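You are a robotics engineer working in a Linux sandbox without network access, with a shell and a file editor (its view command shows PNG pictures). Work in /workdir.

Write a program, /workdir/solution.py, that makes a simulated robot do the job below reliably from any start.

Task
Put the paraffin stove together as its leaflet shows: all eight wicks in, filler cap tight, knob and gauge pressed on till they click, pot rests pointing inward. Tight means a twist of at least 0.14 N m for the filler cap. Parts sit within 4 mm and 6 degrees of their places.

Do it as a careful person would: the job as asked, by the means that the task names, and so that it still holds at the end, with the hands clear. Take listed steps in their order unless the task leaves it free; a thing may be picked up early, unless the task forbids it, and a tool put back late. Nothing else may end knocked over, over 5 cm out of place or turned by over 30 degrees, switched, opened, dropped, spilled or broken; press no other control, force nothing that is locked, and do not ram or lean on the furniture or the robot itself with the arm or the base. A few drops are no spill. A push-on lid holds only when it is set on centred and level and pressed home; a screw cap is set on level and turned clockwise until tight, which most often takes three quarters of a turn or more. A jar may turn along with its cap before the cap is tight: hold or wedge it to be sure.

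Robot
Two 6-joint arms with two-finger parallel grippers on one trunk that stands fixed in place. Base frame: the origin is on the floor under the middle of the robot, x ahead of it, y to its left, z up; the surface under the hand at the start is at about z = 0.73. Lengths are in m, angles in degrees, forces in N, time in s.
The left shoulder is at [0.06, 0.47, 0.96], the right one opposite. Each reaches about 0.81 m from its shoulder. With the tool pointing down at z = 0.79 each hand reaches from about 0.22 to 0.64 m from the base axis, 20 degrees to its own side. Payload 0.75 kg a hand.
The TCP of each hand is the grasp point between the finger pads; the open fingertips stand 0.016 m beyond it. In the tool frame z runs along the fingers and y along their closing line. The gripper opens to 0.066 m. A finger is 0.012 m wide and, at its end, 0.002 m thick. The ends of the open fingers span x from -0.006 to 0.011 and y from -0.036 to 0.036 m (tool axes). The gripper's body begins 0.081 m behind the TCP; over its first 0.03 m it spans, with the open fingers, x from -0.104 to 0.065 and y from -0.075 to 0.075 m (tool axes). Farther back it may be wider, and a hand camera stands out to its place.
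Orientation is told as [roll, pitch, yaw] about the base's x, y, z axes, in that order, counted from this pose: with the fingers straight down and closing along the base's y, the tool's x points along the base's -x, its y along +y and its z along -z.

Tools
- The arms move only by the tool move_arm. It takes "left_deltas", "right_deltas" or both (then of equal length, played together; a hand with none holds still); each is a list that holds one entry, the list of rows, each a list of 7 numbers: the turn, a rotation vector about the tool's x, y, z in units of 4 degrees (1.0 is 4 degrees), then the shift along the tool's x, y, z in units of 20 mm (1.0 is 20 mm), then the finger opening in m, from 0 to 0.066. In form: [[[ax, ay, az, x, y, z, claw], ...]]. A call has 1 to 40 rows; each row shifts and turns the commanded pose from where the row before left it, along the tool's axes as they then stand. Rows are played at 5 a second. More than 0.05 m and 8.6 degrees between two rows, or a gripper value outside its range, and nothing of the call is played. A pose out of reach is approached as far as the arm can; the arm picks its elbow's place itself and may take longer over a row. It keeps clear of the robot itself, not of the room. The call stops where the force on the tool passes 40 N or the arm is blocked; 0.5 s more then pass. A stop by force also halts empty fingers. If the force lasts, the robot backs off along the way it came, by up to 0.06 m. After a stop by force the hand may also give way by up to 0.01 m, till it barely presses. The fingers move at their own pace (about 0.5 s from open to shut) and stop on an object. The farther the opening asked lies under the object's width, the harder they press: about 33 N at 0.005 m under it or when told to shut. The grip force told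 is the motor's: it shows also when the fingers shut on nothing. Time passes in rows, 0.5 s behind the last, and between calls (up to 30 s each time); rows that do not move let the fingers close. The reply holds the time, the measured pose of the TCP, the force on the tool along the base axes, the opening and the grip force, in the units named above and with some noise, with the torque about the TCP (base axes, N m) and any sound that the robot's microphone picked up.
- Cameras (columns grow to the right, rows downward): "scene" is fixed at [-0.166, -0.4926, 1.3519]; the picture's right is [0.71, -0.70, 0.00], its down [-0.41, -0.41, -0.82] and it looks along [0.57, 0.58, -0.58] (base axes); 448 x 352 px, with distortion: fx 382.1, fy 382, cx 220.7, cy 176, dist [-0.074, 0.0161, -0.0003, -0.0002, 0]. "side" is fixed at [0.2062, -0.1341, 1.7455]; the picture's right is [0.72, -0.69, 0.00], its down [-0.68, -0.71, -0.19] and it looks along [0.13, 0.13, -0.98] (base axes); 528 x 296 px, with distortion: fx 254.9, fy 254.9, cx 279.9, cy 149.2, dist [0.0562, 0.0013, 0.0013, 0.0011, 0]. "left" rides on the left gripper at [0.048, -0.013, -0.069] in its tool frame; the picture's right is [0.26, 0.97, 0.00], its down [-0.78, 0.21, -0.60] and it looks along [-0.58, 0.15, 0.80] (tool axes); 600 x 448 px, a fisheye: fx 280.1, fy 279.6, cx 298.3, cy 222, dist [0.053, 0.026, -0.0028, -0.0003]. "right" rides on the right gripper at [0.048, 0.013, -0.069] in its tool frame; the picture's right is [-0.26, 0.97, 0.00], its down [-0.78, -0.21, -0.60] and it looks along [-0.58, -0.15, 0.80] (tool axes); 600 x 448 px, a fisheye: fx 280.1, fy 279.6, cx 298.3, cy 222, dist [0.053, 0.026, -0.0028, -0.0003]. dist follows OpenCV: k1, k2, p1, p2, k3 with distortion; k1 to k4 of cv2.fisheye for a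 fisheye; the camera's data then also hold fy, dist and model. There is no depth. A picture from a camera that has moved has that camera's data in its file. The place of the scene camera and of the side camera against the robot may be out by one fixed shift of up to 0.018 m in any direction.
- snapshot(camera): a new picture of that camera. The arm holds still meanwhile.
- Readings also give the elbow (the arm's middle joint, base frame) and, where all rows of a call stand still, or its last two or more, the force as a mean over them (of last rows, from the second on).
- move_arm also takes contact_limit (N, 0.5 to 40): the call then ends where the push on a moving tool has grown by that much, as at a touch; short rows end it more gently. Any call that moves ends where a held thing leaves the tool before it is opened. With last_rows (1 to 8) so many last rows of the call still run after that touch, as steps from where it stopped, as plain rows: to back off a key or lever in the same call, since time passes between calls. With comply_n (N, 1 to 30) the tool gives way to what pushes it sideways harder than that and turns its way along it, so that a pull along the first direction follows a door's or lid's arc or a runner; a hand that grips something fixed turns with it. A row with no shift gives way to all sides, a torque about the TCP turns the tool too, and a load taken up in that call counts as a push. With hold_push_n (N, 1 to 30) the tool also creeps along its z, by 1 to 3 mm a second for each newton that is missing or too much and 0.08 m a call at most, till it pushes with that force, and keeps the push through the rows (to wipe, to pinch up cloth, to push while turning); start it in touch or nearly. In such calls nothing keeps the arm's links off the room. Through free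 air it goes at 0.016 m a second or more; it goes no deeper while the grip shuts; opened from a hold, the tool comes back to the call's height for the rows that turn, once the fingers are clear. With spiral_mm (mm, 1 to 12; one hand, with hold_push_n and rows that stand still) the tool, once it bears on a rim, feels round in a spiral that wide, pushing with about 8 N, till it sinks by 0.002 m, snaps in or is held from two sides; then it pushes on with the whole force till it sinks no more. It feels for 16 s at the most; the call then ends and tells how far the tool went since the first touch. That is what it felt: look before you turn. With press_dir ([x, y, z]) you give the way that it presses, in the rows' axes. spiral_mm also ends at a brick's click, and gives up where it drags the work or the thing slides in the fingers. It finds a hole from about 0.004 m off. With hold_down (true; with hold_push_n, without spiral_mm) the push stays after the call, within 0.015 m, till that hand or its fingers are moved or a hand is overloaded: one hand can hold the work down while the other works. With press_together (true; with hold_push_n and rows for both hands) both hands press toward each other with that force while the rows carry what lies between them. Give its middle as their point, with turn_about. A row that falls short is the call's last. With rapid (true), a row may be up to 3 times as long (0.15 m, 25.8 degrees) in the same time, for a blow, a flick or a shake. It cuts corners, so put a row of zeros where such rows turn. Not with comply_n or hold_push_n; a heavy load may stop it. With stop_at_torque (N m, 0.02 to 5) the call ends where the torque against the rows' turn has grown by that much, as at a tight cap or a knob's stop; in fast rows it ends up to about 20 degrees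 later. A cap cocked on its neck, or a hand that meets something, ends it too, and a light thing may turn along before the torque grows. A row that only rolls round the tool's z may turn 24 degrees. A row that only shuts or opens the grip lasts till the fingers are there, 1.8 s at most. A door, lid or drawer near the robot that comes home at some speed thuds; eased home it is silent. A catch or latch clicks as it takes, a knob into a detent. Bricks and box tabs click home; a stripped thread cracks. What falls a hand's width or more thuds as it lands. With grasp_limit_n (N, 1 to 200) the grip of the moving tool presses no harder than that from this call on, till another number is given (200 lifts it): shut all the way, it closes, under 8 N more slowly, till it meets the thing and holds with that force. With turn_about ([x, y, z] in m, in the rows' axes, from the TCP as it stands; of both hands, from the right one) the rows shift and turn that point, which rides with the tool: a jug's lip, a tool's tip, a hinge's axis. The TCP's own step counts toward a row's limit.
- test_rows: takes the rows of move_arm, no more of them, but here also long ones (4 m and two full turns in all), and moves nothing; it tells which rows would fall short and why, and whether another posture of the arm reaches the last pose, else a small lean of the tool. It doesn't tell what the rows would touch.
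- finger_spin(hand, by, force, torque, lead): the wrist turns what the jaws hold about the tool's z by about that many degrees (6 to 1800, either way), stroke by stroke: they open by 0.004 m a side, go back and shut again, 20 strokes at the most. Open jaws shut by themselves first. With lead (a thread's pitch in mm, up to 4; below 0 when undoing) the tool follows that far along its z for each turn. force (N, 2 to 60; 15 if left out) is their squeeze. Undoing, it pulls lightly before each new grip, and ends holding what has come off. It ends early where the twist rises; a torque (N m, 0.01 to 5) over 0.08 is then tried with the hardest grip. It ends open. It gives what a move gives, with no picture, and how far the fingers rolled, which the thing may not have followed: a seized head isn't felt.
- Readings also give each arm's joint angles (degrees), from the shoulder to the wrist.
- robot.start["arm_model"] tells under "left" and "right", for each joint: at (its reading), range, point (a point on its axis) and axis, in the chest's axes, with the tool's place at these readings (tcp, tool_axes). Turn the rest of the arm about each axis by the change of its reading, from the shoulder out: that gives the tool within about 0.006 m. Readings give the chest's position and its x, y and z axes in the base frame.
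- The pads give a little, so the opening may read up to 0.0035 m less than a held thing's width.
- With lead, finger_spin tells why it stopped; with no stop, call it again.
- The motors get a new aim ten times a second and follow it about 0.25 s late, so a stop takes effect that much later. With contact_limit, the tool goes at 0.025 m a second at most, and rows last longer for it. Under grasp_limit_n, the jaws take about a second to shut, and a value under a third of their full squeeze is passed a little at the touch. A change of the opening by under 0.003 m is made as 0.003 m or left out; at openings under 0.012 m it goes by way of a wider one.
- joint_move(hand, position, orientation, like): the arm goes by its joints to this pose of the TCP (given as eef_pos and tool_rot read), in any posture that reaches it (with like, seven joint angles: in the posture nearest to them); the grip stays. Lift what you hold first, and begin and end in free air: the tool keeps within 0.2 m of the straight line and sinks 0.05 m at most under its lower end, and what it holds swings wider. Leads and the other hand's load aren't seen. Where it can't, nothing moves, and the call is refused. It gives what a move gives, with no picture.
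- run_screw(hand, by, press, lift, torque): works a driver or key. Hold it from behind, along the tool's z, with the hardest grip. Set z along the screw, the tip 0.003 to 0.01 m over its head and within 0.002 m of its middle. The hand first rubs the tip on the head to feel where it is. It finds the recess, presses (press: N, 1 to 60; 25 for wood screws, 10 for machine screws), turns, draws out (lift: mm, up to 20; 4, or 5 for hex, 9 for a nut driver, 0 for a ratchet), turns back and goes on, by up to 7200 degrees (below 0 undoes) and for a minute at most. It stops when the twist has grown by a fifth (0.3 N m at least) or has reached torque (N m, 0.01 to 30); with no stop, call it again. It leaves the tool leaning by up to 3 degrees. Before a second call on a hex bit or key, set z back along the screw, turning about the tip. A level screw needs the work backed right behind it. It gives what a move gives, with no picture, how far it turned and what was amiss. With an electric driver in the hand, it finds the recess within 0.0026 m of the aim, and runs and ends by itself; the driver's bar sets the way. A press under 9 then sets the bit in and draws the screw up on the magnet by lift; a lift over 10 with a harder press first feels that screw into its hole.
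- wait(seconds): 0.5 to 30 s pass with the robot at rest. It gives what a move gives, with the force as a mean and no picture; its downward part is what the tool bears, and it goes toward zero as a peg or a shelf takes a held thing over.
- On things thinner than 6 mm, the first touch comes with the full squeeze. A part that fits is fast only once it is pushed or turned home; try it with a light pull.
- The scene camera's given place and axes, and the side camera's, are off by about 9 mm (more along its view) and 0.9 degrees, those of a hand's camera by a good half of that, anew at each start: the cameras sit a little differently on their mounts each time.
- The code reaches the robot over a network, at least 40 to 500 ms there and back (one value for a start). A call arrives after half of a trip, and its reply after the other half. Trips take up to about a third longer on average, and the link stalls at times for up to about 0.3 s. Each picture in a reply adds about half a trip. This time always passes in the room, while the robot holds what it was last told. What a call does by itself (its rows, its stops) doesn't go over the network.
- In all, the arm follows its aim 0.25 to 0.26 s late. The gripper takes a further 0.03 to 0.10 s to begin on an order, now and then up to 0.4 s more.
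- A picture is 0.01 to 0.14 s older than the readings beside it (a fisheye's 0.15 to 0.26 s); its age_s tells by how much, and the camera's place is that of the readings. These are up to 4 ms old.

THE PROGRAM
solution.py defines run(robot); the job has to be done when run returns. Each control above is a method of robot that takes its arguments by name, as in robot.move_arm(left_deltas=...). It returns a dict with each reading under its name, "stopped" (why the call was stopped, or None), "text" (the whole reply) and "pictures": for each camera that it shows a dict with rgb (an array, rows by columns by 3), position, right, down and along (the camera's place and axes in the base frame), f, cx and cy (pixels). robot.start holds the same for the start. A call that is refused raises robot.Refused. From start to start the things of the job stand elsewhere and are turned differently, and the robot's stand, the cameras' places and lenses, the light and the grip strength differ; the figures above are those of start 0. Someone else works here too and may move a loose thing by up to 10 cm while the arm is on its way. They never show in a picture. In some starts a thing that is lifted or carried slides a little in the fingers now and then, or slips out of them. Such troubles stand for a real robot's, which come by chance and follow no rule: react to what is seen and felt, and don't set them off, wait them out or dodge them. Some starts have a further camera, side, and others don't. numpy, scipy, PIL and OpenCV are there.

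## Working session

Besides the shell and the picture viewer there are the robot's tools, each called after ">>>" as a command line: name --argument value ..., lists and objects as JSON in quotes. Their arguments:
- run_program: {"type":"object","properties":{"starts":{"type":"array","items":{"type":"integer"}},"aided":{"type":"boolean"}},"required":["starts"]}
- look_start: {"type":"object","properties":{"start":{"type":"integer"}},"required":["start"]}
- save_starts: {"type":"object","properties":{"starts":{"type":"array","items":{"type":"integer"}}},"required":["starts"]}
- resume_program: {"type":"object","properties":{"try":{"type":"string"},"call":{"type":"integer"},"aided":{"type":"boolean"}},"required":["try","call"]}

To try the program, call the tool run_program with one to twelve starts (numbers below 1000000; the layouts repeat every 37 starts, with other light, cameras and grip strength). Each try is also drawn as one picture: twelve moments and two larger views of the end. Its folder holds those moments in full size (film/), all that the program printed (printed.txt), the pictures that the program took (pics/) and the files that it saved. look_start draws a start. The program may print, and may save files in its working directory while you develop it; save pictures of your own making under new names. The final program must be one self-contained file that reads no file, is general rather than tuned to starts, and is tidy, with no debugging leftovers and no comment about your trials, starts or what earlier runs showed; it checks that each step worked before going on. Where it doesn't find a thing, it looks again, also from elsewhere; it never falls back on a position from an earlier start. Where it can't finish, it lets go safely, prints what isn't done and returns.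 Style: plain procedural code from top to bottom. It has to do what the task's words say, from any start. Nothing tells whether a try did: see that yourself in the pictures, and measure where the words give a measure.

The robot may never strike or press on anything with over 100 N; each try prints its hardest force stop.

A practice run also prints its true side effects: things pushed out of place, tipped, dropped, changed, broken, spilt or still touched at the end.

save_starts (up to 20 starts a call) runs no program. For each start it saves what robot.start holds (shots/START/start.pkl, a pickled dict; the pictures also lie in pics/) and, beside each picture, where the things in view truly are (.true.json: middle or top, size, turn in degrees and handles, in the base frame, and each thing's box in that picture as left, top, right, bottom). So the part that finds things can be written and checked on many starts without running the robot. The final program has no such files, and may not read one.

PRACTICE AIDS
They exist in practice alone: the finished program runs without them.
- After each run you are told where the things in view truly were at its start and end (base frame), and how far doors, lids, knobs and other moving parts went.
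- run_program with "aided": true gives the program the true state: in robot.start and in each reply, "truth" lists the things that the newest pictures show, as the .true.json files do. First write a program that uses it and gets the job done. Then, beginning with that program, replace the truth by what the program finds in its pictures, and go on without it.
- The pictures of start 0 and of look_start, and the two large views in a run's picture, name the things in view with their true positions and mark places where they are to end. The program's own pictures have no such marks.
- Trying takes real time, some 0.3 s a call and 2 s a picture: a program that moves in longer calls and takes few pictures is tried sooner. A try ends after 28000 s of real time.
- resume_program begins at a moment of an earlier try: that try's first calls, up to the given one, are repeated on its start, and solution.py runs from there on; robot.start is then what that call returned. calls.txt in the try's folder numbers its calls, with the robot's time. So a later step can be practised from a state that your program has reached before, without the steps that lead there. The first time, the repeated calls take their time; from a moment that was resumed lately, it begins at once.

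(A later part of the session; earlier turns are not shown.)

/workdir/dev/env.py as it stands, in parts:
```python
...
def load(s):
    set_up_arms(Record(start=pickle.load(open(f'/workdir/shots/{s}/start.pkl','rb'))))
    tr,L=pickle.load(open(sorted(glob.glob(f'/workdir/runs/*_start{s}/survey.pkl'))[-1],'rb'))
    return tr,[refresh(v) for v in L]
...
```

```bash
cd /workdir; cat dev/harness.py dev/main_all.py dev/lg.sh dev/t2.py dev/env.py dev/sh.py dev/sub.py; cat solution.py; ls runs | tail -30
```

```text
import glob,pickle,sys,time,os,re,traceback,json
sys.path.insert(0,'/workdir/dev')
_calls=[0]; _log=open('log.txt','w'); _truth=[None]; _clock=[0.0]
def _fmt(x):
    if isinstance(x,np.ndarray): return np.array2string(x,precision=3 if np.abs(x).max(initial=0)<1 else 1,suppress_small=True,max_line_width=300).replace('\n','')
    return str(x)
def LOG(*a): print('%4d'%_calls[0],*[_fmt(x) for x in a],file=_log,flush=True)
def SOUND(r):
    m=re.findall(r'(?i)(?:sound|heard|microphone)[^\n]*',r['text']); return ' '.join(m)+(' STOP '+str(r['stopped']) if r['stopped'] else '')
def SHOW(view,frame,outline_from,tag):
    scale=2; crop=360
    im=cv2.resize(np.ascontiguousarray(view.rgb[...,::-1]),None,fx=scale,fy=scale,interpolation=cv2.INTER_CUBIC)
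    U=pixels_of(view,apply(frame,outline_from(apply(inverse(frame),view.camera[:3,3]),view)[:,:3])); F=sample(view.free,U)>0.5
    if not len(U): return
    for u,f in zip(U,F): cv2.circle(im,tuple(((u+0.5)*scale-0.5).round().astype(int).tolist()),1,(0,0,255) if f else (255,120,0),-1)
    crop=int(np.clip(np.ptp(U,axis=0).max()*scale*1.25,300,im.shape[0]))
    c=((U.min(0)+U.max(0))/2*scale).astype(int); x0=int(np.clip(c[0]-crop//2,0,im.shape[1]-crop)); y0=int(np.clip(c[1]-crop//2,0,im.shape[0]-crop))
    os.makedirs('show',exist_ok=True); cv2.imwrite('show/%04d_%s.jpg'%(getattr(view,'call',_calls[0]),tag),im[y0:y0+crop,x0:x0+crop])
def CHECKPOINT(name):
    os.makedirs('ck',exist_ok=True)
    pickle.dump((_calls[0],dict(arms),{k:v for k,v in vars(world).items() if k!='robot'}),open('ck/%04d_%s.pkl'%(_calls[0],name.replace(' ','_')),'wb'))
def TRUTH(kind,frame):
    """true centre minus believed, mm"""
    names={'wick':'stove wick','tank':'stove tank'}; c=apply(frame,{'tank':[0,0,.05],'pot rest':[.0225,0,.074],'flame spreader':[0,0,.013]}.get(kind) or [0,0,SHAPES[kind].height/2])
    T=[t for t in (_truth[0] or []) if t['name']==names.get(kind,kind) or (kind in('cap','gauge','knob') and kind in t['name'])]
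    if not T: return ''
    t=min(T,key=lambda t:length(t['centre']-c)); return 'truth-est %s tilt %s'%(_fmt((t['centre']-c)*1000),t['tilt'])
for _f in sorted(glob.glob('/workdir/src/*.py')): exec(compile(open(_f).read(),_f,'exec'))
_as_view=as_view
def as_view(hand,picture):
    v=_as_view(hand,picture); v.call=_calls[0]; os.makedirs('views',exist_ok=True)
    keep={k:x for k,x in vars(v).items() if k not in('colour','shades','free','rgb')}; keep['truth']=_truth[0]
    keep['png']=cv2.imencode('.png',np.ascontiguousarray(v.rgb))[1]
    pickle.dump((keep,dict(arms),{k:x for k,x in vars(world).items() if k not in('robot','views')}),open('views/%04d.pkl'%_calls[0],'wb')); return v
class Proxy:
    def __init__(s,r): s.r=r; s.start=r.start; s.Refused=r.Refused; s.f=open('texts.txt','w')
    def __getattr__(s,n):
        f=getattr(s.r,n)
        def call(**k):
            r=f(**k); _calls[0]+=1; _clock[0]=r.get('clock',_clock[0])
            if n=='snapshot': _truth[0]=r.get('truth')
            else:
                print('#',_calls[0],n,{a:b for a,b in k.items() if 'deltas' not in a},r.get('text'),file=s.f,flush=True)
                if SOUND(r): LOG('   !!',SOUND(r))
            return r
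        return call
_run=globals().get('run')
def run(robot):
    t0=time.process_time(); robot=Proxy(robot)
    try: exec(open('/workdir/dev/main.py').read(),globals()); main(robot)
    except Exception as e: LOG(traceback.format_exc()); print('EXC',repr(e))
    print('calls',_calls[0],'clock',_clock[0],'cpu %.0f'%(time.process_time()-t0))
def resume(robot,path):
    n,a,w=pickle.load(open(glob.glob('/workdir/runs/'+path+'*')[0],'rb')); _calls[0]=n; arms.update(a); vars(world).update(w); world.robot=robot
def resume_view(robot,run,n):
    v,a,w=pickle.load(open('/workdir/runs/%s/views/%04d.pkl'%(run,n),'rb')); _calls[0]=n; arms.update(a); vars(world).update(w); world.robot=robot
def true_of(name,cam='scene'):
    r=world.robot.snapshot(camera=cam); return [t for t in r['truth'] if t['name']==name]
START=int(os.getcwd().split('start')[-1].split('_')[0]) if 'start' in os.getcwd() else -1
_take=take_readings; _states=open('states.pkl','wb')
def _state(): return dict(arms),{k:v for k,v in vars(world).items() if k not in('robot','views')}
def take_readings(reply):
    _take(reply); pickle.dump((_calls[0],*_state()),_states); _states.flush()
def resume_call(robot,run,n):
    f=open('/workdir/runs/%s/states.pkl'%run,'rb')
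    while True:
        k,a,w=pickle.load(f)
        if k==n: break
    _calls[0]=n; arms.update(a); vars(world).update(w); world.robot=robot
def in_tank(hand): return apply(inverse(world.tank),(tool_now(hand)@arms[hand].held)[:3,3])*1000
def main(robot):
    set_up_arms(robot); assemble()
    for hand in HANDS: go_home(hand)
#!/bin/bash
# lg.sh run from to [extra grep -v patterns]
awk -v a=${2:-58} -v b=${3:-99999} '$1+0>=a && $1+0<=b' /workdir/runs/$1/log.txt | grep -v -e settle -e 'anchor' -e twist -e 'at grasp' -e lifted ${4:+-e "$4"} | sed 's/truth-est/te/; s/  */ /g; s/; the comman.*//; s/STOP stopped in row//' | cut -c1-150
exec(open('/workdir/dev/env.py').read())
import os
rng=np.random.default_rng(int(os.environ.get('SEED',0)))
def hop(part,way):
    print(' %s:%s%.0f/%d%s'%(part.kind[:2],way.hand[0],way.cost,np.degrees(np.arccos(-way.hold.tool[2,2])),'' if way.station is way.goal else '>'),end='')
    s=way.station; part.pose=s.pose; part.hole=s if s.depth else None
    if not s.depth: part.pose=shifted(part.pose,*rng.normal(0,0.002,2))
    return True
def pull_tank(shift):
    plan=plan_pull(shift)
    if plan.cost==np.inf: raise Trouble('no hold on tank')
    hand,hold=plan.hand,plan.hold; print(' P%s%d'%(hand[0],np.degrees(np.arccos(-hold.tool[2,2])).round()),end='')
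    d=world.tank[:2,:3]@(hold.point*[1,1,0]); yaw=0.5*wrap(heading(shift)-heading(d),180)*min(length(shift)/0.085,1)+rng.normal(0,2)
    move_tank(shifted(world.tank,*shift+rng.normal(0,0.004,2))@pose(turn('z',yaw),hold.point*[1,1,0])@pose(place=-hold.point*[1,1,0]))
def screw_cap(part): plan_screwing(); return True
def survey(): pass
MISHAPS=0; world.robot=Record(Refused=Trouble)
for s in map(int,sys.argv[1:]):
    a,w=pickle.load(open(f'/workdir/dev/worlds/{s}.pkl','rb')); arms.update(a); vars(world).update(w)
    t0=time.time(); print(s,world.tank[:2,3],end='')
    try: assemble()
    except Trouble as e: print(' !!!',e,end='')
    print(' ->',world.tank[:2,3],'(%.0fs)'%(time.time()-t0),flush=True)
import glob,pickle,sys,time
sys.path.insert(0,'/workdir/dev')
def LOG(*a): pass
def SHOW(*a,**k): pass
def SOUND(r): return ""
for _f in sorted(glob.glob('/workdir/src/*.py')): exec(compile(open(_f).read(),_f,'exec'))
from mont import mont
np.set_printoptions(precision=2,suppress=True,linewidth=200)
def load(s):
    set_up_arms(Record(start=pickle.load(open(f'/workdir/shots/{s}/start.pkl','rb'))))
    tr,L=pickle.load(open(sorted(glob.glob(f'/workdir/runs/*_start{s}/survey.pkl'))[-1],'rb'))
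    return tr,[refresh(v) for v in L]
def draw(view,frame,outline_from,scale=2,crop=None,col=(0,0,255),im=None):
    if im is None: im=cv2.resize(np.ascontiguousarray(view.rgb[...,::-1]),None,fx=scale,fy=scale,interpolation=cv2.INTER_CUBIC)
    U=pixels_of(view,apply(frame,outline_from(apply(inverse(frame),view.camera[:3,3]),view)[:,:3])); F=sample(view.free,U)>0.5
    for u,f in zip(U,F): cv2.circle(im,tuple(((u+0.5)*scale-0.5).round().astype(int).tolist()),1,col if f else (120,120,120),-1)
    if crop:
        c=((U.min(0)+U.max(0))/2*scale).astype(int); x0=np.clip(c[0]-crop//2,0,im.shape[1]-crop); y0=np.clip(c[1]-crop//2,0,im.shape[0]-crop); im=im[y0:y0+crop,x0:x0+crop].copy()
    return im
def state(run,n=None):
    f=open('/workdir/runs/%s/states.pkl'%run,'rb')
    while True:
        try: k,a,w=pickle.load(f)
        except EOFError: break
        if k==n: break
    arms.update(a); vars(world).update(w); return k
def view_at(run,n):
    v,a,w=pickle.load(open('/workdir/runs/%s/views/%04d.pkl'%(run,n),'rb')); arms.update(a); vars(world).update(w)
    v=Record(**v); v.rgb=cv2.imdecode(v.png,1); return refresh(v)
def TRUTH(*a): return ''
def CHECKPOINT(*a): pass
def survey_views(run):
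    """calibrated survey views of a run, and the truth seen in them"""
    if 'survey' in run:
        a,w=pickle.load(open('/tmp/world%s.pkl'%run[6:],'rb')); arms.update(a); world.tank=w['tank']; world.old=w
        return [refresh(v) for v in pickle.load(open('/workdir/runs/012_start%s/survey.pkl'%run[6:],'rb'))[1] if v.tag!='fing']
    fs=sorted(glob.glob('/workdir/runs/%s/views/*.pkl'%run)); V=[]
    for f in fs:
        v,a,w=pickle.load(open(f,'rb'))
        if w['parts']: break
        v=Record(**v); v.rgb=cv2.imdecode(v.png,1)
        if v.tool[2,2]<-0.7 or v.tool[2,3]<1.05: V.append(v)
    n,a,w=pickle.load(open(glob.glob('/workdir/runs/%s/ck/*surveyed*'%run)[0],'rb')); arms.update(a); world.tank=w['tank']; world.old=w
    return [refresh(v) for v in V]
import sys,glob,cv2,numpy as np,os
# usage: sh.py size cols file-globs...
size,cols=int(sys.argv[1]),int(sys.argv[2]); fs=[f for g in sys.argv[3:] for f in sorted(glob.glob('/workdir/runs/'+g))]
ims=[]
for f in fs:
    im=cv2.imread(f); k=size/max(im.shape[:2]); im=cv2.resize(im,None,fx=k,fy=k,interpolation=cv2.INTER_AREA); o=np.zeros((size,size,3),np.uint8); o[:im.shape[0],:im.shape[1]]=im[:size,:size]
    p=f.split('/'); cv2.putText(o,p[3].split('start')[-1]+':'+p[-1][:-4],(2,12),0,0.45,(0,255,255),1); ims.append(o)
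while len(ims)%cols: ims.append(ims[0]*0)
cv2.imwrite('/workdir/v/m.jpg',np.vstack([np.hstack(ims[i:i+cols]) for i in range(0,len(ims),cols)]),[1,88]); print(len(fs))
def sub(p,*pairs):
    p='/workdir/src/'+p; s=open(p).read()
    for a,b in zip(pairs[::2],pairs[1::2]):
        assert s.count(a)==1,(p,s.count(a),a); s=s.replace(a,b)
    open(p,'w').write(s)
import sys
sys.path.insert(0,'/workdir/dev')
from harness import run
013_start1
013_start2
014_start2
015_start2
016_start0
016_start1
016_start2
017_start1
018_start2
019_start2
020_start0
021_start2
022_start2
023_start2
024_start2
025_start2
026_start2
027_start2
028_start2
028_start4
028_start7
029_start7
030_start0
030_start3
030_start5
030_start7
031_start0
032_start7
033_start7
034_start0
```

>>> run_program --starts '[12,13,14,15,16,17,18,19,20,21,22,23]' --aided true

```text
start 12: the program ran to its end; ended at 1149 s after 542 calls; force stops 0; side effects: none; picture: runs/035_start12/film.png
truly, at the start (base frame, m): stove tank middle [0.511, 0.116, 0.78], turned 178.0 degrees; stove wick middle [0.368, -0.043, 0.767], turned -17.0 degrees; stove wick middle [0.402, -0.054, 0.767], turned -17.0 degrees; stove wick middle [0.357, -0.077, 0.767], turned -17.0 degrees; stove wick middle [0.392, -0.088, 0.767], turned -17.0 degrees; stove wick middle [0.347, -0.112, 0.767], turned -17.0 degrees; stove wick middle [0.381, -0.122, 0.767], turned -17.0 degrees; stove wick middle [0.336, -0.146, 0.767], turned -17.0 degrees; stove wick middle [0.37, -0.157, 0.767], turned -17.0 degrees; inner sleeve middle [0.29, 0.37, 0.767], turned -86.0 degrees; outer sleeve middle [0.419, 0.313, 0.764], turned 109.0 degrees; heat shield middle [0.584, 0.334, 0.774], turned 53.0 degrees; flame spreader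 middle [0.311, 0.196, 0.743], turned 11.0 degrees; pot rest middle [0.492, -0.071, 0.819], turned -99.0 degrees; pot rest middle [0.534, -0.078, 0.819], turned -99.0 degrees; pot rest middle [0.575, -0.085, 0.819], turned -99.0 degrees
truly, at the end (base frame, m): stove tank middle [0.354, 0.11, 0.78], turned -177.0 degrees; stove wick middle [0.385, 0.099, 0.817], turned 3.0 degrees; stove wick middle [0.368, 0.079, 0.817], turned -5.0 degrees; stove wick middle [0.385, 0.125, 0.817], turned -44.0 degrees; stove wick middle [0.339, 0.14, 0.817], turned 31.0 degrees; stove wick middle [0.343, 0.161, 0.833], turned 51.0 degrees; inner sleeve middle [0.354, 0.11, 0.859], turned -98.0 degrees; outer sleeve middle [0.355, 0.103, 0.863], turned 77.0 degrees; heat shield middle [0.584, 0.334, 0.774], turned 53.0 degrees; flame spreader middle [0.378, 0.429, 0.743], turned 56.0 degrees; pot rest middle [0.492, -0.071, 0.819], turned -99.0 degrees; pot rest middle [0.534, -0.078, 0.819], turned -99.0 degrees; pot rest middle [0.575, -0.085, 0.819], turned -99.0 degrees; pot rest middle [0.617, -0.092, 0.819], turned -99.0 degrees; filler cap middle [0.282, 0.174, 0.796], turned -47.0 degrees; wick knob middle [0.418, 0.181, 0.797], turned 117.0 degrees
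EXC Trouble('the outer sleeve is not where it was')
calls 542 clock 1148.4 cpu 55

start 13: the program ran to its end; ended at 368 s after 161 calls; force stops 0; side effects: none; picture: runs/035_start13/film.png
truly, at the start (base frame, m): stove tank middle [0.507, 0.043, 0.78], turned 180.0 degrees; stove wick middle [0.303, -0.141, 0.767], turned 18.0 degrees; stove wick middle [0.337, -0.13, 0.767], turned 18.0 degrees; stove wick middle [0.314, -0.175, 0.767], turned 18.0 degrees; stove wick middle [0.348, -0.164, 0.767], turned 18.0 degrees; stove wick middle [0.325, -0.209, 0.767], turned 18.0 degrees; stove wick middle [0.359, -0.198, 0.767], turned 18.0 degrees; stove wick middle [0.336, -0.244, 0.767], turned 18.0 degrees; stove wick middle [0.37, -0.233, 0.767], turned 18.0 degrees; inner sleeve middle [0.331, 0.282, 0.767], turned 14.0 degrees; outer sleeve middle [0.43, 0.255, 0.764], turned 0.0 degrees; heat shield middle [0.573, 0.247, 0.774], turned 117.0 degrees; flame spreader middle [0.329, 0.2, 0.743], turned -81.0 degrees; pot rest middle [0.487, -0.153, 0.819], turned -99.0 degrees; pot rest middle [0.528, -0.16, 0.819], turned -99.0 degrees; pot rest middle [0.57, -0.166, 0.819], turned -99.0 degrees
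truly, at the end (base frame, m): stove tank middle [0.507, 0.043, 0.78], turned 180.0 degrees; stove wick middle [0.303, -0.141, 0.767], turned 18.0 degrees; stove wick middle [0.337, -0.13, 0.767], turned 18.0 degrees; stove wick middle [0.314, -0.175, 0.767], turned 18.0 degrees; stove wick middle [0.348, -0.164, 0.767], turned 18.0 degrees; stove wick middle [0.325, -0.209, 0.767], turned 18.0 degrees; stove wick middle [0.359, -0.198, 0.767], turned 18.0 degrees; stove wick middle [0.336, -0.244, 0.767], turned 18.0 degrees; stove wick middle [0.37, -0.233, 0.767], turned 18.0 degrees; inner sleeve middle [0.331, 0.282, 0.767], turned 14.0 degrees; outer sleeve middle [0.43, 0.255, 0.764], turned 0.0 degrees; heat shield middle [0.573, 0.247, 0.774], turned 117.0 degrees; flame spreader middle [0.329, 0.2, 0.743], turned -81.0 degrees; pot rest middle [0.487, -0.153, 0.819], turned -99.0 degrees; pot rest middle [0.528, -0.16, 0.819], turned -99.0 degrees; pot rest middle [0.57, -0.166, 0.819], turned -99.0 degrees
EXC Trouble('there is no room to set the gauge aside')
calls 161 clock 367.4 cpu 45

start 14: the program ran to its end; ended at 1578 s after 737 calls; force stops 0; side effects: none; picture: runs/035_start14/film.png
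truly, at the start (base frame, m): stove tank middle [0.533, 0.116, 0.78], turned -100.0 degrees; stove wick middle [0.328, -0.021, 0.767], turned 3.0 degrees; stove wick middle [0.363, -0.019, 0.767], turned 3.0 degrees; stove wick middle [0.33, -0.057, 0.767], turned 3.0 degrees; stove wick middle [0.365, -0.055, 0.767], turned 3.0 degrees; stove wick middle [0.332, -0.093, 0.767], turned 3.0 degrees; stove wick middle [0.367, -0.091, 0.767], turned 3.0 degrees; stove wick middle [0.334, -0.129, 0.767], turned 3.0 degrees; stove wick middle [0.369, -0.127, 0.767], turned 3.0 degrees; inner sleeve middle [0.309, 0.346, 0.767], turned 98.0 degrees; outer sleeve middle [0.437, 0.334, 0.764], turned 83.0 degrees; heat shield middle [0.579, 0.327, 0.774], turned 11.0 degrees; flame spreader middle [0.317, 0.156, 0.743], turned -76.0 degrees; pot rest middle [0.456, -0.087, 0.819], turned -96.0 degrees; pot rest middle [0.498, -0.091, 0.819], turned -96.0 degrees; pot rest middle [0.54, -0.096, 0.819], turned -96.0 degrees
truly, at the end (base frame, m): stove tank middle [0.347, 0.131, 0.78], turned -93.0 degrees; stove wick middle [0.361, 0.161, 0.817], turned 40.0 degrees; inner sleeve middle [0.347, 0.131, 0.859], turned 79.0 degrees; outer sleeve middle [0.348, 0.131, 0.856], turned 64.0 degrees; heat shield middle [0.347, 0.131, 0.866], turned 16.0 degrees; flame spreader middle [0.347, 0.131, 0.9], turned -80.0 degrees; pot rest middle [0.351, 0.191, 0.859], turned 87.0 degrees; pot rest middle [0.287, 0.134, 0.86], turned 177.0 degrees; pot rest middle [0.359, 0.309, 0.735], turned -106.0 degrees; pot rest middle [0.581, -0.101, 0.819], turned -95.0 degrees; filler cap middle [0.276, 0.066, 0.796], turned 60.0 degrees; wick knob middle [0.283, 0.202, 0.797], turned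 -60.0 degrees; fuel gauge middle [0.412, 0.059, 0.797], turned 172.0 degrees; pot rest holder middle [0.518, -0.096, 0.753], turned -95.0 degrees; mill hopper middle [0.44, -0.25, 0.76], turned -90.0 degrees; wick block middle [0.346, -0.069, 0.744], turned -86.0 degrees
EXC Trouble('the pot rest is not in sight')
calls 737 clock 1577.9 cpu 75

start 15: the program ran to its end; ended at 1298 s after 546 calls; force stops 0; side effects: none; picture: runs/035_start15/film.png
truly, at the start (base frame, m): stove tank middle [0.605, 0.085, 0.78], turned -90.0 degrees; stove wick middle [0.437, -0.101, 0.767], turned -8.0 degrees; stove wick middle [0.473, -0.106, 0.767], turned -8.0 degrees; stove wick middle [0.432, -0.136, 0.767], turned -8.0 degrees; stove wick middle [0.468, -0.142, 0.767], turned -8.0 degrees; stove wick middle [0.427, -0.172, 0.767], turned -8.0 degrees; stove wick middle [0.462, -0.177, 0.767], turned -8.0 degrees; stove wick middle [0.422, -0.208, 0.767], turned -8.0 degrees; stove wick middle [0.457, -0.213, 0.767], turned -8.0 degrees; inner sleeve middle [0.397, 0.303, 0.767], turned 17.0 degrees; outer sleeve middle [0.489, 0.304, 0.764], turned 90.0 degrees; heat shield middle [0.742, 0.376, 0.774], turned -53.0 degrees; flame spreader middle [0.408, 0.097, 0.743], turned -73.0 degrees; pot rest middle [0.536, -0.096, 0.819], turned -84.0 degrees; pot rest middle [0.577, -0.092, 0.819], turned -84.0 degrees; pot rest middle [0.619, -0.088, 0.819], turned -84.0 degrees
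truly, at the end (base frame, m): stove tank middle [0.423, 0.101, 0.78], turned -85.0 degrees; stove wick middle [0.439, -0.103, 0.767], turned -8.0 degrees; stove wick middle [0.474, -0.108, 0.767], turned -8.0 degrees; stove wick middle [0.45, -0.115, 0.762], turned 160.0 degrees; stove wick middle [0.469, -0.143, 0.767], turned -8.0 degrees; stove wick middle [0.453, 0.116, 0.817], turned -38.0 degrees; stove wick middle [0.455, 0.091, 0.817], turned -39.0 degrees; stove wick middle [0.433, 0.132, 0.817], turned -24.0 degrees; stove wick middle [0.407, 0.131, 0.817], turned -21.0 degrees; inner sleeve middle [0.397, 0.303, 0.767], turned 17.0 degrees; outer sleeve middle [0.489, 0.304, 0.764], turned 90.0 degrees; heat shield middle [0.742, 0.376, 0.774], turned -53.0 degrees; flame spreader middle [0.38, 0.404, 0.743], turned -119.0 degrees; pot rest middle [0.536, -0.096, 0.819], turned -84.0 degrees; pot rest middle [0.577, -0.092, 0.819], turned -84.0 degrees; pot rest middle [0.619, -0.088, 0.819], turned -84.0 degrees
EXC Trouble('the wick is not where it was')
calls 546 clock 1297.6 cpu 67

start 16: the program ran to its end; ended at 1290 s after 578 calls; force stops 1, the hardest at 40 N; side effects: none; picture: runs/035_start16/film.png
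truly, at the start (base frame, m): stove tank middle [0.537, 0.0, 0.78], turned -83.0 degrees; stove wick middle [0.291, -0.09, 0.767], turned -2.0 degrees; stove wick middle [0.327, -0.092, 0.767], turned -2.0 degrees; stove wick middle [0.29, -0.126, 0.767], turned -2.0 degrees; stove wick middle [0.326, -0.128, 0.767], turned -2.0 degrees; stove wick middle [0.289, -0.162, 0.767], turned -2.0 degrees; stove wick middle [0.325, -0.164, 0.767], turned -2.0 degrees; stove wick middle [0.288, -0.198, 0.767], turned -2.0 degrees; stove wick middle [0.323, -0.2, 0.767], turned -2.0 degrees; inner sleeve middle [0.314, 0.035, 0.767], turned 0.0 degrees; outer sleeve middle [0.423, 0.331, 0.764], turned 126.0 degrees; heat shield middle [0.631, 0.325, 0.774], turned 97.0 degrees; flame spreader middle [0.341, 0.184, 0.743], turned 9.0 degrees; pot rest middle [0.471, -0.219, 0.819], turned -80.0 degrees; pot rest middle [0.513, -0.212, 0.819], turned -80.0 degrees; pot rest middle [0.554, -0.205, 0.819], turned -80.0 degrees
truly, at the end (base frame, m): stove tank middle [0.373, 0.052, 0.78], turned -84.0 degrees; stove wick middle [0.344, 0.035, 0.817], turned 6.0 degrees; stove wick middle [0.34, 0.061, 0.817], turned -39.0 degrees; stove wick middle [0.357, 0.082, 0.817], turned 118.0 degrees; stove wick middle [0.383, 0.084, 0.817], turned 66.0 degrees; inner sleeve middle [0.373, 0.052, 0.859], turned 9.0 degrees; outer sleeve middle [0.373, 0.051, 0.856], turned 87.0 degrees; heat shield middle [0.374, 0.052, 0.866], turned 70.0 degrees; flame spreader middle [0.374, 0.051, 0.9], turned -74.0 degrees; pot rest middle [0.471, -0.219, 0.819], turned -81.0 degrees; pot rest middle [0.513, -0.212, 0.819], turned -81.0 degrees; pot rest middle [0.554, -0.205, 0.819],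 turned -81.0 degrees; pot rest middle [0.595, -0.198, 0.819], turned -81.0 degrees; filler cap middle [0.313, -0.023, 0.796], turned 100.0 degrees; wick knob middle [0.299, 0.112, 0.797], turned -42.0 degrees; fuel gauge middle [0.448, -0.008, 0.797], turned 138.0 degrees
EXC Trouble('the right arm does not reach along its way')
calls 578 clock 1289.5 cpu 55

start 17: the program ran to its end; ended at 710 s after 316 calls; force stops 0; side effects: none; picture: runs/035_start17/film.png
truly, at the start (base frame, m): stove tank middle [0.464, 0.076, 0.78], turned 87.0 degrees; stove wick middle [0.398, -0.101, 0.767], turned -16.0 degrees; stove wick middle [0.433, -0.11, 0.767], turned -16.0 degrees; stove wick middle [0.388, -0.135, 0.767], turned -16.0 degrees; stove wick middle [0.423, -0.145, 0.767], turned -16.0 degrees; stove wick middle [0.379, -0.17, 0.767], turned -16.0 degrees; stove wick middle [0.413, -0.18, 0.767], turned -16.0 degrees; stove wick middle [0.369, -0.205, 0.767], turned -16.0 degrees; stove wick middle [0.404, -0.214, 0.767], turned -16.0 degrees; inner sleeve middle [0.262, 0.328, 0.767], turned -1.0 degrees; outer sleeve middle [0.412, 0.379, 0.764], turned -133.0 degrees; heat shield middle [0.611, 0.297, 0.774], turned 169.0 degrees; flame spreader middle [0.311, 0.245, 0.743], turned -13.0 degrees; pot rest middle [0.505, -0.133, 0.819], turned -75.0 degrees; pot rest middle [0.546, -0.121, 0.819], turned -75.0 degrees; pot rest middle [0.586, -0.11, 0.819], turned -75.0 degrees
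truly, at the end (base frame, m): stove tank middle [0.336, 0.049, 0.78], turned 95.0 degrees; stove wick middle [0.398, -0.1, 0.767], turned -16.0 degrees; stove wick middle [0.433, -0.11, 0.767], turned -16.0 degrees; stove wick middle [0.389, -0.135, 0.767], turned -16.0 degrees; stove wick middle [0.423, -0.145, 0.767], turned -16.0 degrees; stove wick middle [0.379, -0.17, 0.767], turned -16.0 degrees; stove wick middle [0.414, -0.179, 0.767], turned -16.0 degrees; stove wick middle [0.392, -0.183, 0.762], turned 153.0 degrees; inner sleeve middle [0.262, 0.328, 0.767], turned -1.0 degrees; outer sleeve middle [0.412, 0.379, 0.764], turned -133.0 degrees; heat shield middle [0.611, 0.297, 0.774], turned 169.0 degrees; flame spreader middle [0.311, 0.245, 0.743], turned -13.0 degrees; pot rest middle [0.505, -0.133, 0.819], turned -75.0 degrees; pot rest middle [0.546, -0.121, 0.819], turned -75.0 degrees; pot rest middle [0.586, -0.11, 0.819], turned -75.0 degrees; pot rest middle [0.627, -0.099, 0.819], turned -75.0 degrees
EXC Trouble('the fingers missed the wick')
calls 316 clock 710.1 cpu 46

start 18: the program ran to its end; ended at 868 s after 393 calls; force stops 0; side effects: none; picture: runs/035_start18/film.png
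truly, at the start (base frame, m): stove tank middle [0.588, 0.062, 0.78], turned 93.0 degrees; stove wick middle [0.404, -0.05, 0.767], turned -11.0 degrees; stove wick middle [0.44, -0.056, 0.767], turned -11.0 degrees; stove wick middle [0.397, -0.085, 0.767], turned -11.0 degrees; stove wick middle [0.433, -0.092, 0.767], turned -11.0 degrees; stove wick middle [0.391, -0.12, 0.767], turned -11.0 degrees; stove wick middle [0.426, -0.127, 0.767], turned -11.0 degrees; stove wick middle [0.384, -0.156, 0.767], turned -11.0 degrees; stove wick middle [0.419, -0.162, 0.767], turned -11.0 degrees; inner sleeve middle [0.327, 0.134, 0.767], turned 20.0 degrees; outer sleeve middle [0.496, 0.249, 0.764], turned -7.0 degrees; heat shield middle [0.661, 0.266, 0.774], turned 27.0 degrees; flame spreader middle [0.372, 0.264, 0.743], turned -8.0 degrees; pot rest middle [0.574, -0.163, 0.819], turned -81.0 degrees; pot rest middle [0.615, -0.156, 0.819], turned -81.0 degrees; pot rest middle [0.657, -0.15, 0.819], turned -81.0 degrees
truly, at the end (base frame, m): stove tank middle [0.398, 0.098, 0.78], turned 97.0 degrees; stove wick middle [0.404, -0.049, 0.767], turned -11.0 degrees; stove wick middle [0.439, -0.056, 0.767], turned -11.0 degrees; stove wick middle [0.397, -0.085, 0.767], turned -11.0 degrees; stove wick middle [0.432, -0.092, 0.767], turned -11.0 degrees; stove wick middle [0.463, 0.051, 0.825], turned -164.0 degrees; stove wick middle [0.425, -0.127, 0.767], turned -11.0 degrees; stove wick middle [0.407, 0.13, 0.817], turned -51.0 degrees; stove wick middle [0.428, 0.114, 0.817], turned -51.0 degrees; inner sleeve middle [0.402, 0.394, 0.767], turned 49.0 degrees; outer sleeve middle [0.493, 0.314, 0.764], turned -7.0 degrees; heat shield middle [0.661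, 0.266, 0.774], turned 27.0 degrees; flame spreader middle [0.372, 0.264, 0.743], turned -8.0 degrees; pot rest middle [0.574, -0.163, 0.819], turned -81.0 degrees; pot rest middle [0.615, -0.156, 0.819], turned -81.0 degrees; pot rest middle [0.657, -0.15, 0.819], turned -81.0 degrees
EXC Trouble('no hand can take the wick to its place')
calls 393 clock 868.0 cpu 61

start 19: the program ran to its end; ended at 1644 s after 773 calls; force stops 0; side effects: none; picture: runs/035_start19/film.png
truly, at the start (base frame, m): stove tank middle [0.56, 0.213, 0.78], turned 80.0 degrees; stove wick middle [0.295, 0.04, 0.767], turned 21.0 degrees; stove wick middle [0.329, 0.053, 0.767], turned 21.0 degrees; stove wick middle [0.308, 0.006, 0.767], turned 21.0 degrees; stove wick middle [0.342, 0.019, 0.767], turned 21.0 degrees; stove wick middle [0.321, -0.027, 0.767], turned 21.0 degrees; stove wick middle [0.355, -0.014, 0.767], turned 21.0 degrees; stove wick middle [0.334, -0.061, 0.767], turned 21.0 degrees; stove wick middle [0.367, -0.048, 0.767], turned 21.0 degrees; inner sleeve middle [0.318, 0.119, 0.767], turned 4.0 degrees; outer sleeve middle [0.404, 0.412, 0.764], turned 85.0 degrees; heat shield middle [0.576, 0.419, 0.774], turned -88.0 degrees; flame spreader middle [0.275, 0.403, 0.743], turned -164.0 degrees; pot rest middle [0.451, -0.031, 0.819], turned -76.0 degrees; pot rest middle [0.492, -0.02, 0.819], turned -76.0 degrees; pot rest middle [0.532, -0.01, 0.819], turned -76.0 degrees
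truly, at the end (base frame, m): stove tank middle [0.342, 0.208, 0.78], turned 91.0 degrees; inner sleeve middle [0.342, 0.208, 0.859], turned 35.0 degrees; outer sleeve middle [0.342, 0.207, 0.856], turned -3.0 degrees; heat shield middle [0.342, 0.208, 0.866], turned -104.0 degrees; flame spreader middle [0.342, 0.207, 0.9], turned 166.0 degrees; pot rest middle [0.281, 0.207, 0.86], turned -180.0 degrees; pot rest middle [0.341, 0.268, 0.859], turned 91.0 degrees; pot rest middle [0.343, 0.147, 0.86], turned -89.0 degrees; pot rest middle [0.49, 0.059, 0.749], turned -131.0 degrees; filler cap middle [0.409, 0.277, 0.796], turned 48.0 degrees; wick knob middle [0.411, 0.141, 0.797], turned 110.0 degrees; fuel gauge middle [0.273, 0.275, 0.797], turned -80.0 degrees; pot rest holder middle [0.51, -0.013, 0.753], turned -76.0 degrees; mill hopper middle [0.44, -0.15, 0.76], turned -90.0 degrees; wick block middle [0.328, 0.003, 0.744], turned -69.0 degrees; paste pan middle [0.58, -0.16, 0.747], turned -90.0 degrees
EXC Trouble('the pot rest is not where it was')
calls 773 clock 1643.5 cpu 69

start 20: the program ran to its end; ended at 1462 s after 662 calls; force stops 0; side effects: none; picture: runs/035_start20/film.png
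truly, at the start (base frame, m): stove tank middle [0.541, 0.054, 0.78], turned 89.0 degrees; stove wick middle [0.37, -0.093, 0.767], turned 5.0 degrees; stove wick middle [0.406, -0.09, 0.767], turned 5.0 degrees; stove wick middle [0.373, -0.129, 0.767], turned 5.0 degrees; stove wick middle [0.409, -0.126, 0.767], turned 5.0 degrees; stove wick middle [0.376, -0.165, 0.767], turned 5.0 degrees; stove wick middle [0.412, -0.162, 0.767], turned 5.0 degrees; stove wick middle [0.379, -0.201, 0.767], turned 5.0 degrees; stove wick middle [0.415, -0.198, 0.767], turned 5.0 degrees; inner sleeve middle [0.293, 0.289, 0.767], turned 168.0 degrees; outer sleeve middle [0.408, 0.242, 0.764], turned -65.0 degrees; heat shield middle [0.547, 0.258, 0.774], turned -2.0 degrees; flame spreader middle [0.284, 0.204, 0.743], turned -76.0 degrees; pot rest middle [0.51, -0.165, 0.819], turned -97.0 degrees; pot rest middle [0.552, -0.17, 0.819], turned -97.0 degrees; pot rest middle [0.593, -0.175, 0.819], turned -97.0 degrees
truly, at the end (base frame, m): stove tank middle [0.387, 0.065, 0.78], turned 93.0 degrees; stove wick middle [0.401, 0.034, 0.817], turned -10.0 degrees; stove wick middle [0.375, 0.033, 0.817], turned 29.0 degrees; stove wick middle [0.398, 0.097, 0.817], turned -29.0 degrees; stove wick middle [0.372, 0.096, 0.817], turned -14.0 degrees; inner sleeve middle [0.386, 0.065, 0.859], turned 141.0 degrees; outer sleeve middle [0.387, 0.065, 0.856], turned -76.0 degrees; heat shield middle [0.388, 0.065, 0.866], turned -44.0 degrees; flame spreader middle [0.386, 0.065, 0.9], turned -118.0 degrees; pot rest middle [0.384, 0.126, 0.86], turned 93.0 degrees; pot rest middle [0.574, 0.016, 0.757], turned 65.0 degrees; pot rest middle [0.592, -0.177, 0.819],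 turned -94.0 degrees; pot rest middle [0.634, -0.18, 0.819], turned -94.0 degrees; filler cap middle [0.451, 0.137, 0.796], turned -87.0 degrees; wick knob middle [0.458, 0.001, 0.797], turned -61.0 degrees; fuel gauge middle [0.315, 0.13, 0.797], turned -107.0 degrees
EXC Trouble('the pot rest is not in sight')
calls 662 clock 1461.6 cpu 66

start 21: the program ran to its end; ended at 1626 s after 750 calls; force stops 0; side effects: none; picture: runs/035_start21/film.png
truly, at the start (base frame, m): stove tank middle [0.51, 0.071, 0.78], turned -92.0 degrees; stove wick middle [0.337, -0.069, 0.767], turned 0.0 degrees; stove wick middle [0.373, -0.069, 0.767], turned 0.0 degrees; stove wick middle [0.337, -0.105, 0.767], turned 0.0 degrees; stove wick middle [0.373, -0.105, 0.767], turned 0.0 degrees; stove wick middle [0.337, -0.141, 0.767], turned 0.0 degrees; stove wick middle [0.373, -0.141, 0.767], turned 0.0 degrees; stove wick middle [0.337, -0.177, 0.767], turned 0.0 degrees; stove wick middle [0.373, -0.177, 0.767], turned 0.0 degrees; inner sleeve middle [0.291, 0.327, 0.767], turned -18.0 degrees; outer sleeve middle [0.394, 0.29, 0.764], turned -1.0 degrees; heat shield middle [0.606, 0.312, 0.774], turned 101.0 degrees; flame spreader middle [0.308, 0.155, 0.743], turned -10.0 degrees; pot rest middle [0.43, -0.154, 0.819], turned -87.0 degrees; pot rest middle [0.472, -0.152, 0.819], turned -87.0 degrees; pot rest middle [0.514, -0.149, 0.819], turned -87.0 degrees
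truly, at the end (base frame, m): stove tank middle [0.354, 0.082, 0.78], turned -90.0 degrees; stove wick middle [0.34, 0.051, 0.817], turned -3.0 degrees; stove wick middle [0.34, 0.113, 0.817], turned 45.0 degrees; stove wick middle [0.366, 0.113, 0.817], turned -30.0 degrees; inner sleeve middle [0.353, 0.081, 0.859], turned -33.0 degrees; outer sleeve middle [0.354, 0.081, 0.856], turned -30.0 degrees; heat shield middle [0.354, 0.082, 0.866], turned 87.0 degrees; flame spreader middle [0.353, 0.081, 0.9], turned 5.0 degrees; pot rest middle [0.296, 0.252, 0.735], turned -40.0 degrees; pot rest middle [0.472, -0.152, 0.819], turned -86.0 degrees; pot rest middle [0.513, -0.149, 0.819], turned -86.0 degrees; pot rest middle [0.555, -0.147, 0.819], turned -86.0 degrees; filler cap middle [0.286, 0.014, 0.796], turned -90.0 degrees; wick knob middle [0.286, 0.15, 0.797], turned 156.0 degrees; fuel gauge middle [0.422, 0.014, 0.797], turned 31.0 degrees; pot rest holder middle [0.493, -0.151, 0.753], turned -86.0 degrees
EXC Trouble('the pot rest is not in sight')
calls 750 clock 1626.1 cpu 84

start 22: the program ran to its end; ended at 1258 s after 584 calls; force stops 0; side effects: ps rest1 is still touched; picture: runs/035_start22/film.png
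truly, at the start (base frame, m): stove tank middle [0.567, 0.157, 0.78], turned 0.0 degrees; stove wick middle [0.399, -0.055, 0.767], turned -9.0 degrees; stove wick middle [0.435, -0.061, 0.767], turned -9.0 degrees; stove wick middle [0.393, -0.091, 0.767], turned -9.0 degrees; stove wick middle [0.429, -0.097, 0.767], turned -9.0 degrees; stove wick middle [0.387, -0.126, 0.767], turned -9.0 degrees; stove wick middle [0.423, -0.132, 0.767], turned -9.0 degrees; stove wick middle [0.382, -0.162, 0.767], turned -9.0 degrees; stove wick middle [0.417, -0.168, 0.767], turned -9.0 degrees; inner sleeve middle [0.288, 0.372, 0.767], turned -50.0 degrees; outer sleeve middle [0.431, 0.375, 0.764], turned -82.0 degrees; heat shield middle [0.564, 0.347, 0.774], turned -6.0 degrees; flame spreader middle [0.333, 0.122, 0.743], turned -110.0 degrees; pot rest middle [0.51, -0.07, 0.819], turned -104.0 degrees; pot rest middle [0.551, -0.08, 0.819], turned -104.0 degrees; pot rest middle [0.592, -0.089, 0.819], turned -104.0 degrees
truly, at the end (base frame, m): stove tank middle [0.356, 0.117, 0.78], turned 16.0 degrees; stove wick middle [0.329, 0.096, 0.817], turned -29.0 degrees; stove wick middle [0.352, 0.083, 0.817], turned 16.0 degrees; stove wick middle [0.322, 0.12, 0.817], turned -43.0 degrees; stove wick middle [0.378, 0.09, 0.817], turned -44.0 degrees; inner sleeve middle [0.356, 0.117, 0.859], turned -64.0 degrees; outer sleeve middle [0.356, 0.117, 0.856], turned -111.0 degrees; heat shield middle [0.356, 0.118, 0.866], turned -36.0 degrees; flame spreader middle [0.357, 0.116, 0.9], turned -49.0 degrees; pot rest middle [0.34, 0.175, 0.86], turned 106.0 degrees; pot rest middle [0.371, 0.058, 0.931], turned -74.0 degrees; pot rest middle [0.59, -0.09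, 0.819], turned -104.0 degrees; pot rest middle [0.631, -0.1, 0.819], turned -104.0 degrees; filler cap middle [0.441, 0.07, 0.796], turned -94.0 degrees; wick knob middle [0.31, 0.032, 0.797], turned 57.0 degrees; fuel gauge middle [0.403, 0.201, 0.797], turned -125.0 degrees
EXC KeyError('pot rest')
calls 584 clock 1258.2 cpu 56

start 23: the program ran to its end; ended at 1201 s after 543 calls; force stops 0; side effects: ps rest0 is still touched; picture: runs/035_start23/film.png
truly, at the start (base frame, m): stove tank middle [0.561, 0.004, 0.78], turned 175.0 degrees; stove wick middle [0.344, -0.091, 0.767], turned 0.0 degrees; stove wick middle [0.38, -0.091, 0.767], turned 0.0 degrees; stove wick middle [0.344, -0.127, 0.767], turned 0.0 degrees; stove wick middle [0.38, -0.127, 0.767], turned 0.0 degrees; stove wick middle [0.344, -0.163, 0.767], turned 0.0 degrees; stove wick middle [0.38, -0.163, 0.767], turned 0.0 degrees; stove wick middle [0.344, -0.199, 0.767], turned 0.0 degrees; stove wick middle [0.38, -0.199, 0.767], turned 0.0 degrees; inner sleeve middle [0.296, 0.288, 0.767], turned 104.0 degrees; outer sleeve middle [0.429, 0.214, 0.764], turned 119.0 degrees; heat shield middle [0.586, 0.206, 0.774], turned -175.0 degrees; flame spreader middle [0.306, 0.171, 0.743], turned -9.0 degrees; pot rest middle [0.456, -0.222, 0.819], turned -72.0 degrees; pot rest middle [0.496, -0.209, 0.819], turned -72.0 degrees; pot rest middle [0.535, -0.196, 0.819], turned -72.0 degrees
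truly, at the end (base frame, m): stove tank middle [0.368, 0.056, 0.78], turned 179.0 degrees; stove wick middle [0.338, 0.07, 0.817], turned 52.0 degrees; stove wick middle [0.355, 0.087, 0.817], turned 103.0 degrees; inner sleeve middle [0.368, 0.056, 0.859], turned 87.0 degrees; outer sleeve middle [0.368, 0.056, 0.856], turned 121.0 degrees; heat shield middle [0.368, 0.056, 0.866], turned -162.0 degrees; flame spreader middle [0.369, 0.057, 0.9], turned -25.0 degrees; pot rest middle [0.368, -0.003, 0.923], turned -92.0 degrees; pot rest middle [0.495, -0.209, 0.819], turned -72.0 degrees; pot rest middle [0.535, -0.196, 0.819], turned -72.0 degrees; pot rest middle [0.575, -0.183, 0.819], turned -72.0 degrees; filler cap middle [0.302, 0.125, 0.796], turned -161.0 degrees; wick knob middle [0.437, 0.123, 0.797], turned -122.0 degrees; fuel gauge middle [0.299, -0.011, 0.797], turned 115.0 degrees; wick block middle [0.356, -0.154, 0.744], turned -92.0 degrees; feed worm middle [0.315, -0.425, 0.75], turned -90.0 degrees
EXC KeyError('pot rest')
calls 543 clock 1200.5 cpu 50
```

```bash
cd /workdir; for s in 12 13 14 15 16 17 18 19 20 21 22 23; do echo "== $s"; grep -h -e TROUBLE -e 'STOP' runs/035_start$s/log.txt | grep -v -e twist -e 'torque' | cut -c1-170; done; for s in $(seq 12 23); do python3 - <<E
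import pickle,glob,sys
from types import SimpleNamespace
n,a,w=pickle.load(open(glob.glob('/workdir/runs/035_start$s/ck/*surveyed*')[0],'rb')); pickle.dump((a,w),open('/workdir/dev/worlds/$s.pkl','wb'))
E
done
```

```text
== 12
 204    !!  STOP stopped in row 3 (left hand): it sank and bears again, or is held from two sides; the commanded pose is now the measured one
 225    !!  STOP stopped in row 3 (left hand): it sank and bears again, or is held from two sides; the commanded pose is now the measured one
 454    !!  STOP stopped in row 3 (left hand): it sank and bears again, or is held from two sides; the commanded pose is now the measured one
 460 TROUBLE the outer sleeve is not where it was
 493 TROUBLE the outer sleeve is not where it was
 542 TROUBLE the outer sleeve is not where it was
== 13
  87 TROUBLE there is no room to set the gauge aside
 117 TROUBLE there is no room to set the gauge aside
 161 TROUBLE there is no room to set the gauge aside
== 14
 212    !!  STOP stopped in row 3 (left hand): it sank and bears again, or is held from two sides; the commanded pose is now the measured one
 233    !!  STOP stopped in row 3 (left hand): it sank and bears again, or is held from two sides; the commanded pose is now the measured one
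 408 TROUBLE the outer sleeve is not where it was
 460    !!  STOP stopped in row 6 (left hand): the held thing left the tool; the commanded pose is now the measured one
 461 TROUBLE the left arm was stopped: stopped in row 6 (left hand): the held thing left the tool; the commanded pose is now the measured one
 665 TROUBLE the pot rest is not where it was
 693 TROUBLE the pot rest is not in sight
 737 TROUBLE the pot rest is not in sight
== 15
  59 TROUBLE the flame spreader is not where it was
 251    !!  STOP stopped in row 3 (left hand): it sank and bears again, or is held from two sides; the commanded pose is now the measured one
 260    !!  STOP stopped in row 3 (left hand): it sank and bears again, or is held from two sides; the commanded pose is now the measured one
 267    !!  STOP stopped in row 3 (left hand): it sank and bears again, or is held from two sides; the commanded pose is now the measured one
 275 TROUBLE the gauge does not go in
 331    !!  STOP stopped in row 3 (left hand): it sank and bears again, or is held from two sides; the commanded pose is now the measured one
 453 TROUBLE the right arm does not reach along its way
 497 TROUBLE the wick is not where it was
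 546 TROUBLE the wick is not where it was
== 16
 214    !!  STOP stopped in row 3 (left hand): it sank and bears again, or is held from two sides; the commanded pose is now the measured one
 222    !!  STOP stopped in row 3 (left hand): it sank and bears again, or is held from two sides; the commanded pose is now the measured one
 228    !!  STOP stopped in row 2 (left hand): the force on the tool passed its limit at 40 N (the readings are from after the stop); the commanded pose is now the measur
 271    !!  STOP stopped in row 3 (right hand): it sank and bears again, or is held from two sides; the commanded pose is now the measured one
 501 TROUBLE the flame spreader is not where it was
 559 TROUBLE the tank is not where it was
 575 TROUBLE the right arm does not reach along its way
 578 TROUBLE the right arm does not reach along its way
== 17
 177    !!  STOP stopped in row 3 (left hand): it sank and bears again, or is held from two sides; the commanded pose is now the measured one
 222 TROUBLE the right arm does not reach along its way
 265 TROUBLE the wick is not where it was
 316 TROUBLE the fingers missed the wick
== 18
 229    !!  STOP stopped in row 3 (left hand): it sank and bears again, or is held from two sides; the commanded pose is now the measured one
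 252    !! heard: snap STOP stopped in row 3 (left hand): it sank and bears again, or is held from two sides; the commanded pose is now the measured one
 319 TROUBLE the wick is not where it was
 349 TROUBLE no hand can take the wick to its place
 393 TROUBLE no hand can take the wick to its place
== 19
 259    !!  STOP stopped in row 3 (left hand): it sank and bears again, or is held from two sides; the commanded pose is now the measured one
 483 TROUBLE the heat shield is not where it was
 685    !!  STOP stopped in row 3 (left hand): it sank and bears again, or is held from two sides; the commanded pose is now the measured one
 691 TROUBLE the pot rest is not where it was
 724 TROUBLE the pot rest is not where it was
 773 TROUBLE the pot rest is not where it was
== 20
 196    !!  STOP stopped in row 3 (left hand): it sank and bears again, or is held from two sides; the commanded pose is now the measured one
 218    !!  STOP stopped in row 3 (left hand): it sank and bears again, or is held from two sides; the commanded pose is now the measured one
 378 TROUBLE the right arm does not reach along its way
 522    !!  STOP stopped in row 3 (right hand): it sank and bears again, or is held from two sides; the commanded pose is now the measured one
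 590 TROUBLE the pot rest is not where it was
 618 TROUBLE the pot rest is not in sight
 662 TROUBLE the pot rest is not in sight
== 21
 192    !!  STOP stopped in row 3 (left hand): it sank and bears again, or is held from two sides; the commanded pose is now the measured one
 199    !!  STOP stopped in row 3 (left hand): it sank and bears again, or is held from two sides; the commanded pose is now the measured one
 204 TROUBLE the left arm does not reach along its way
 256    !!  STOP stopped in row 3 (right hand): it sank and bears again, or is held from two sides; the commanded pose is now the measured one
 276 TROUBLE the fingers missed the knob
 316 TROUBLE the tank is not where it was
 632    !!  STOP stopped in row 3 (right hand): it sank and bears again, or is held from two sides; the commanded pose is now the measured one
 678 TROUBLE the pot rest is not where it was
 706 TROUBLE the pot rest is not in sight
 750 TROUBLE the pot rest is not in sight
== 22
  73 TROUBLE the knob is not where it was
 275    !!  STOP stopped in row 3 (left hand): it sank and bears again, or is held from two sides; the commanded pose is now the measured one
 528    !!  STOP stopped in row 3 (right hand): it sank and bears again, or is held from two sides; the commanded pose is now the measured one
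 582 TROUBLE there is no clear way for the left arm
== 23
 247    !!  STOP stopped in row 3 (left hand): it sank and bears again, or is held from two sides; the commanded pose is now the measured one
 271    !!  STOP stopped in row 3 (left hand): it sank and bears again, or is held from two sides; the commanded pose is now the measured one
 541 TROUBLE there is no clear way for the left arm
```

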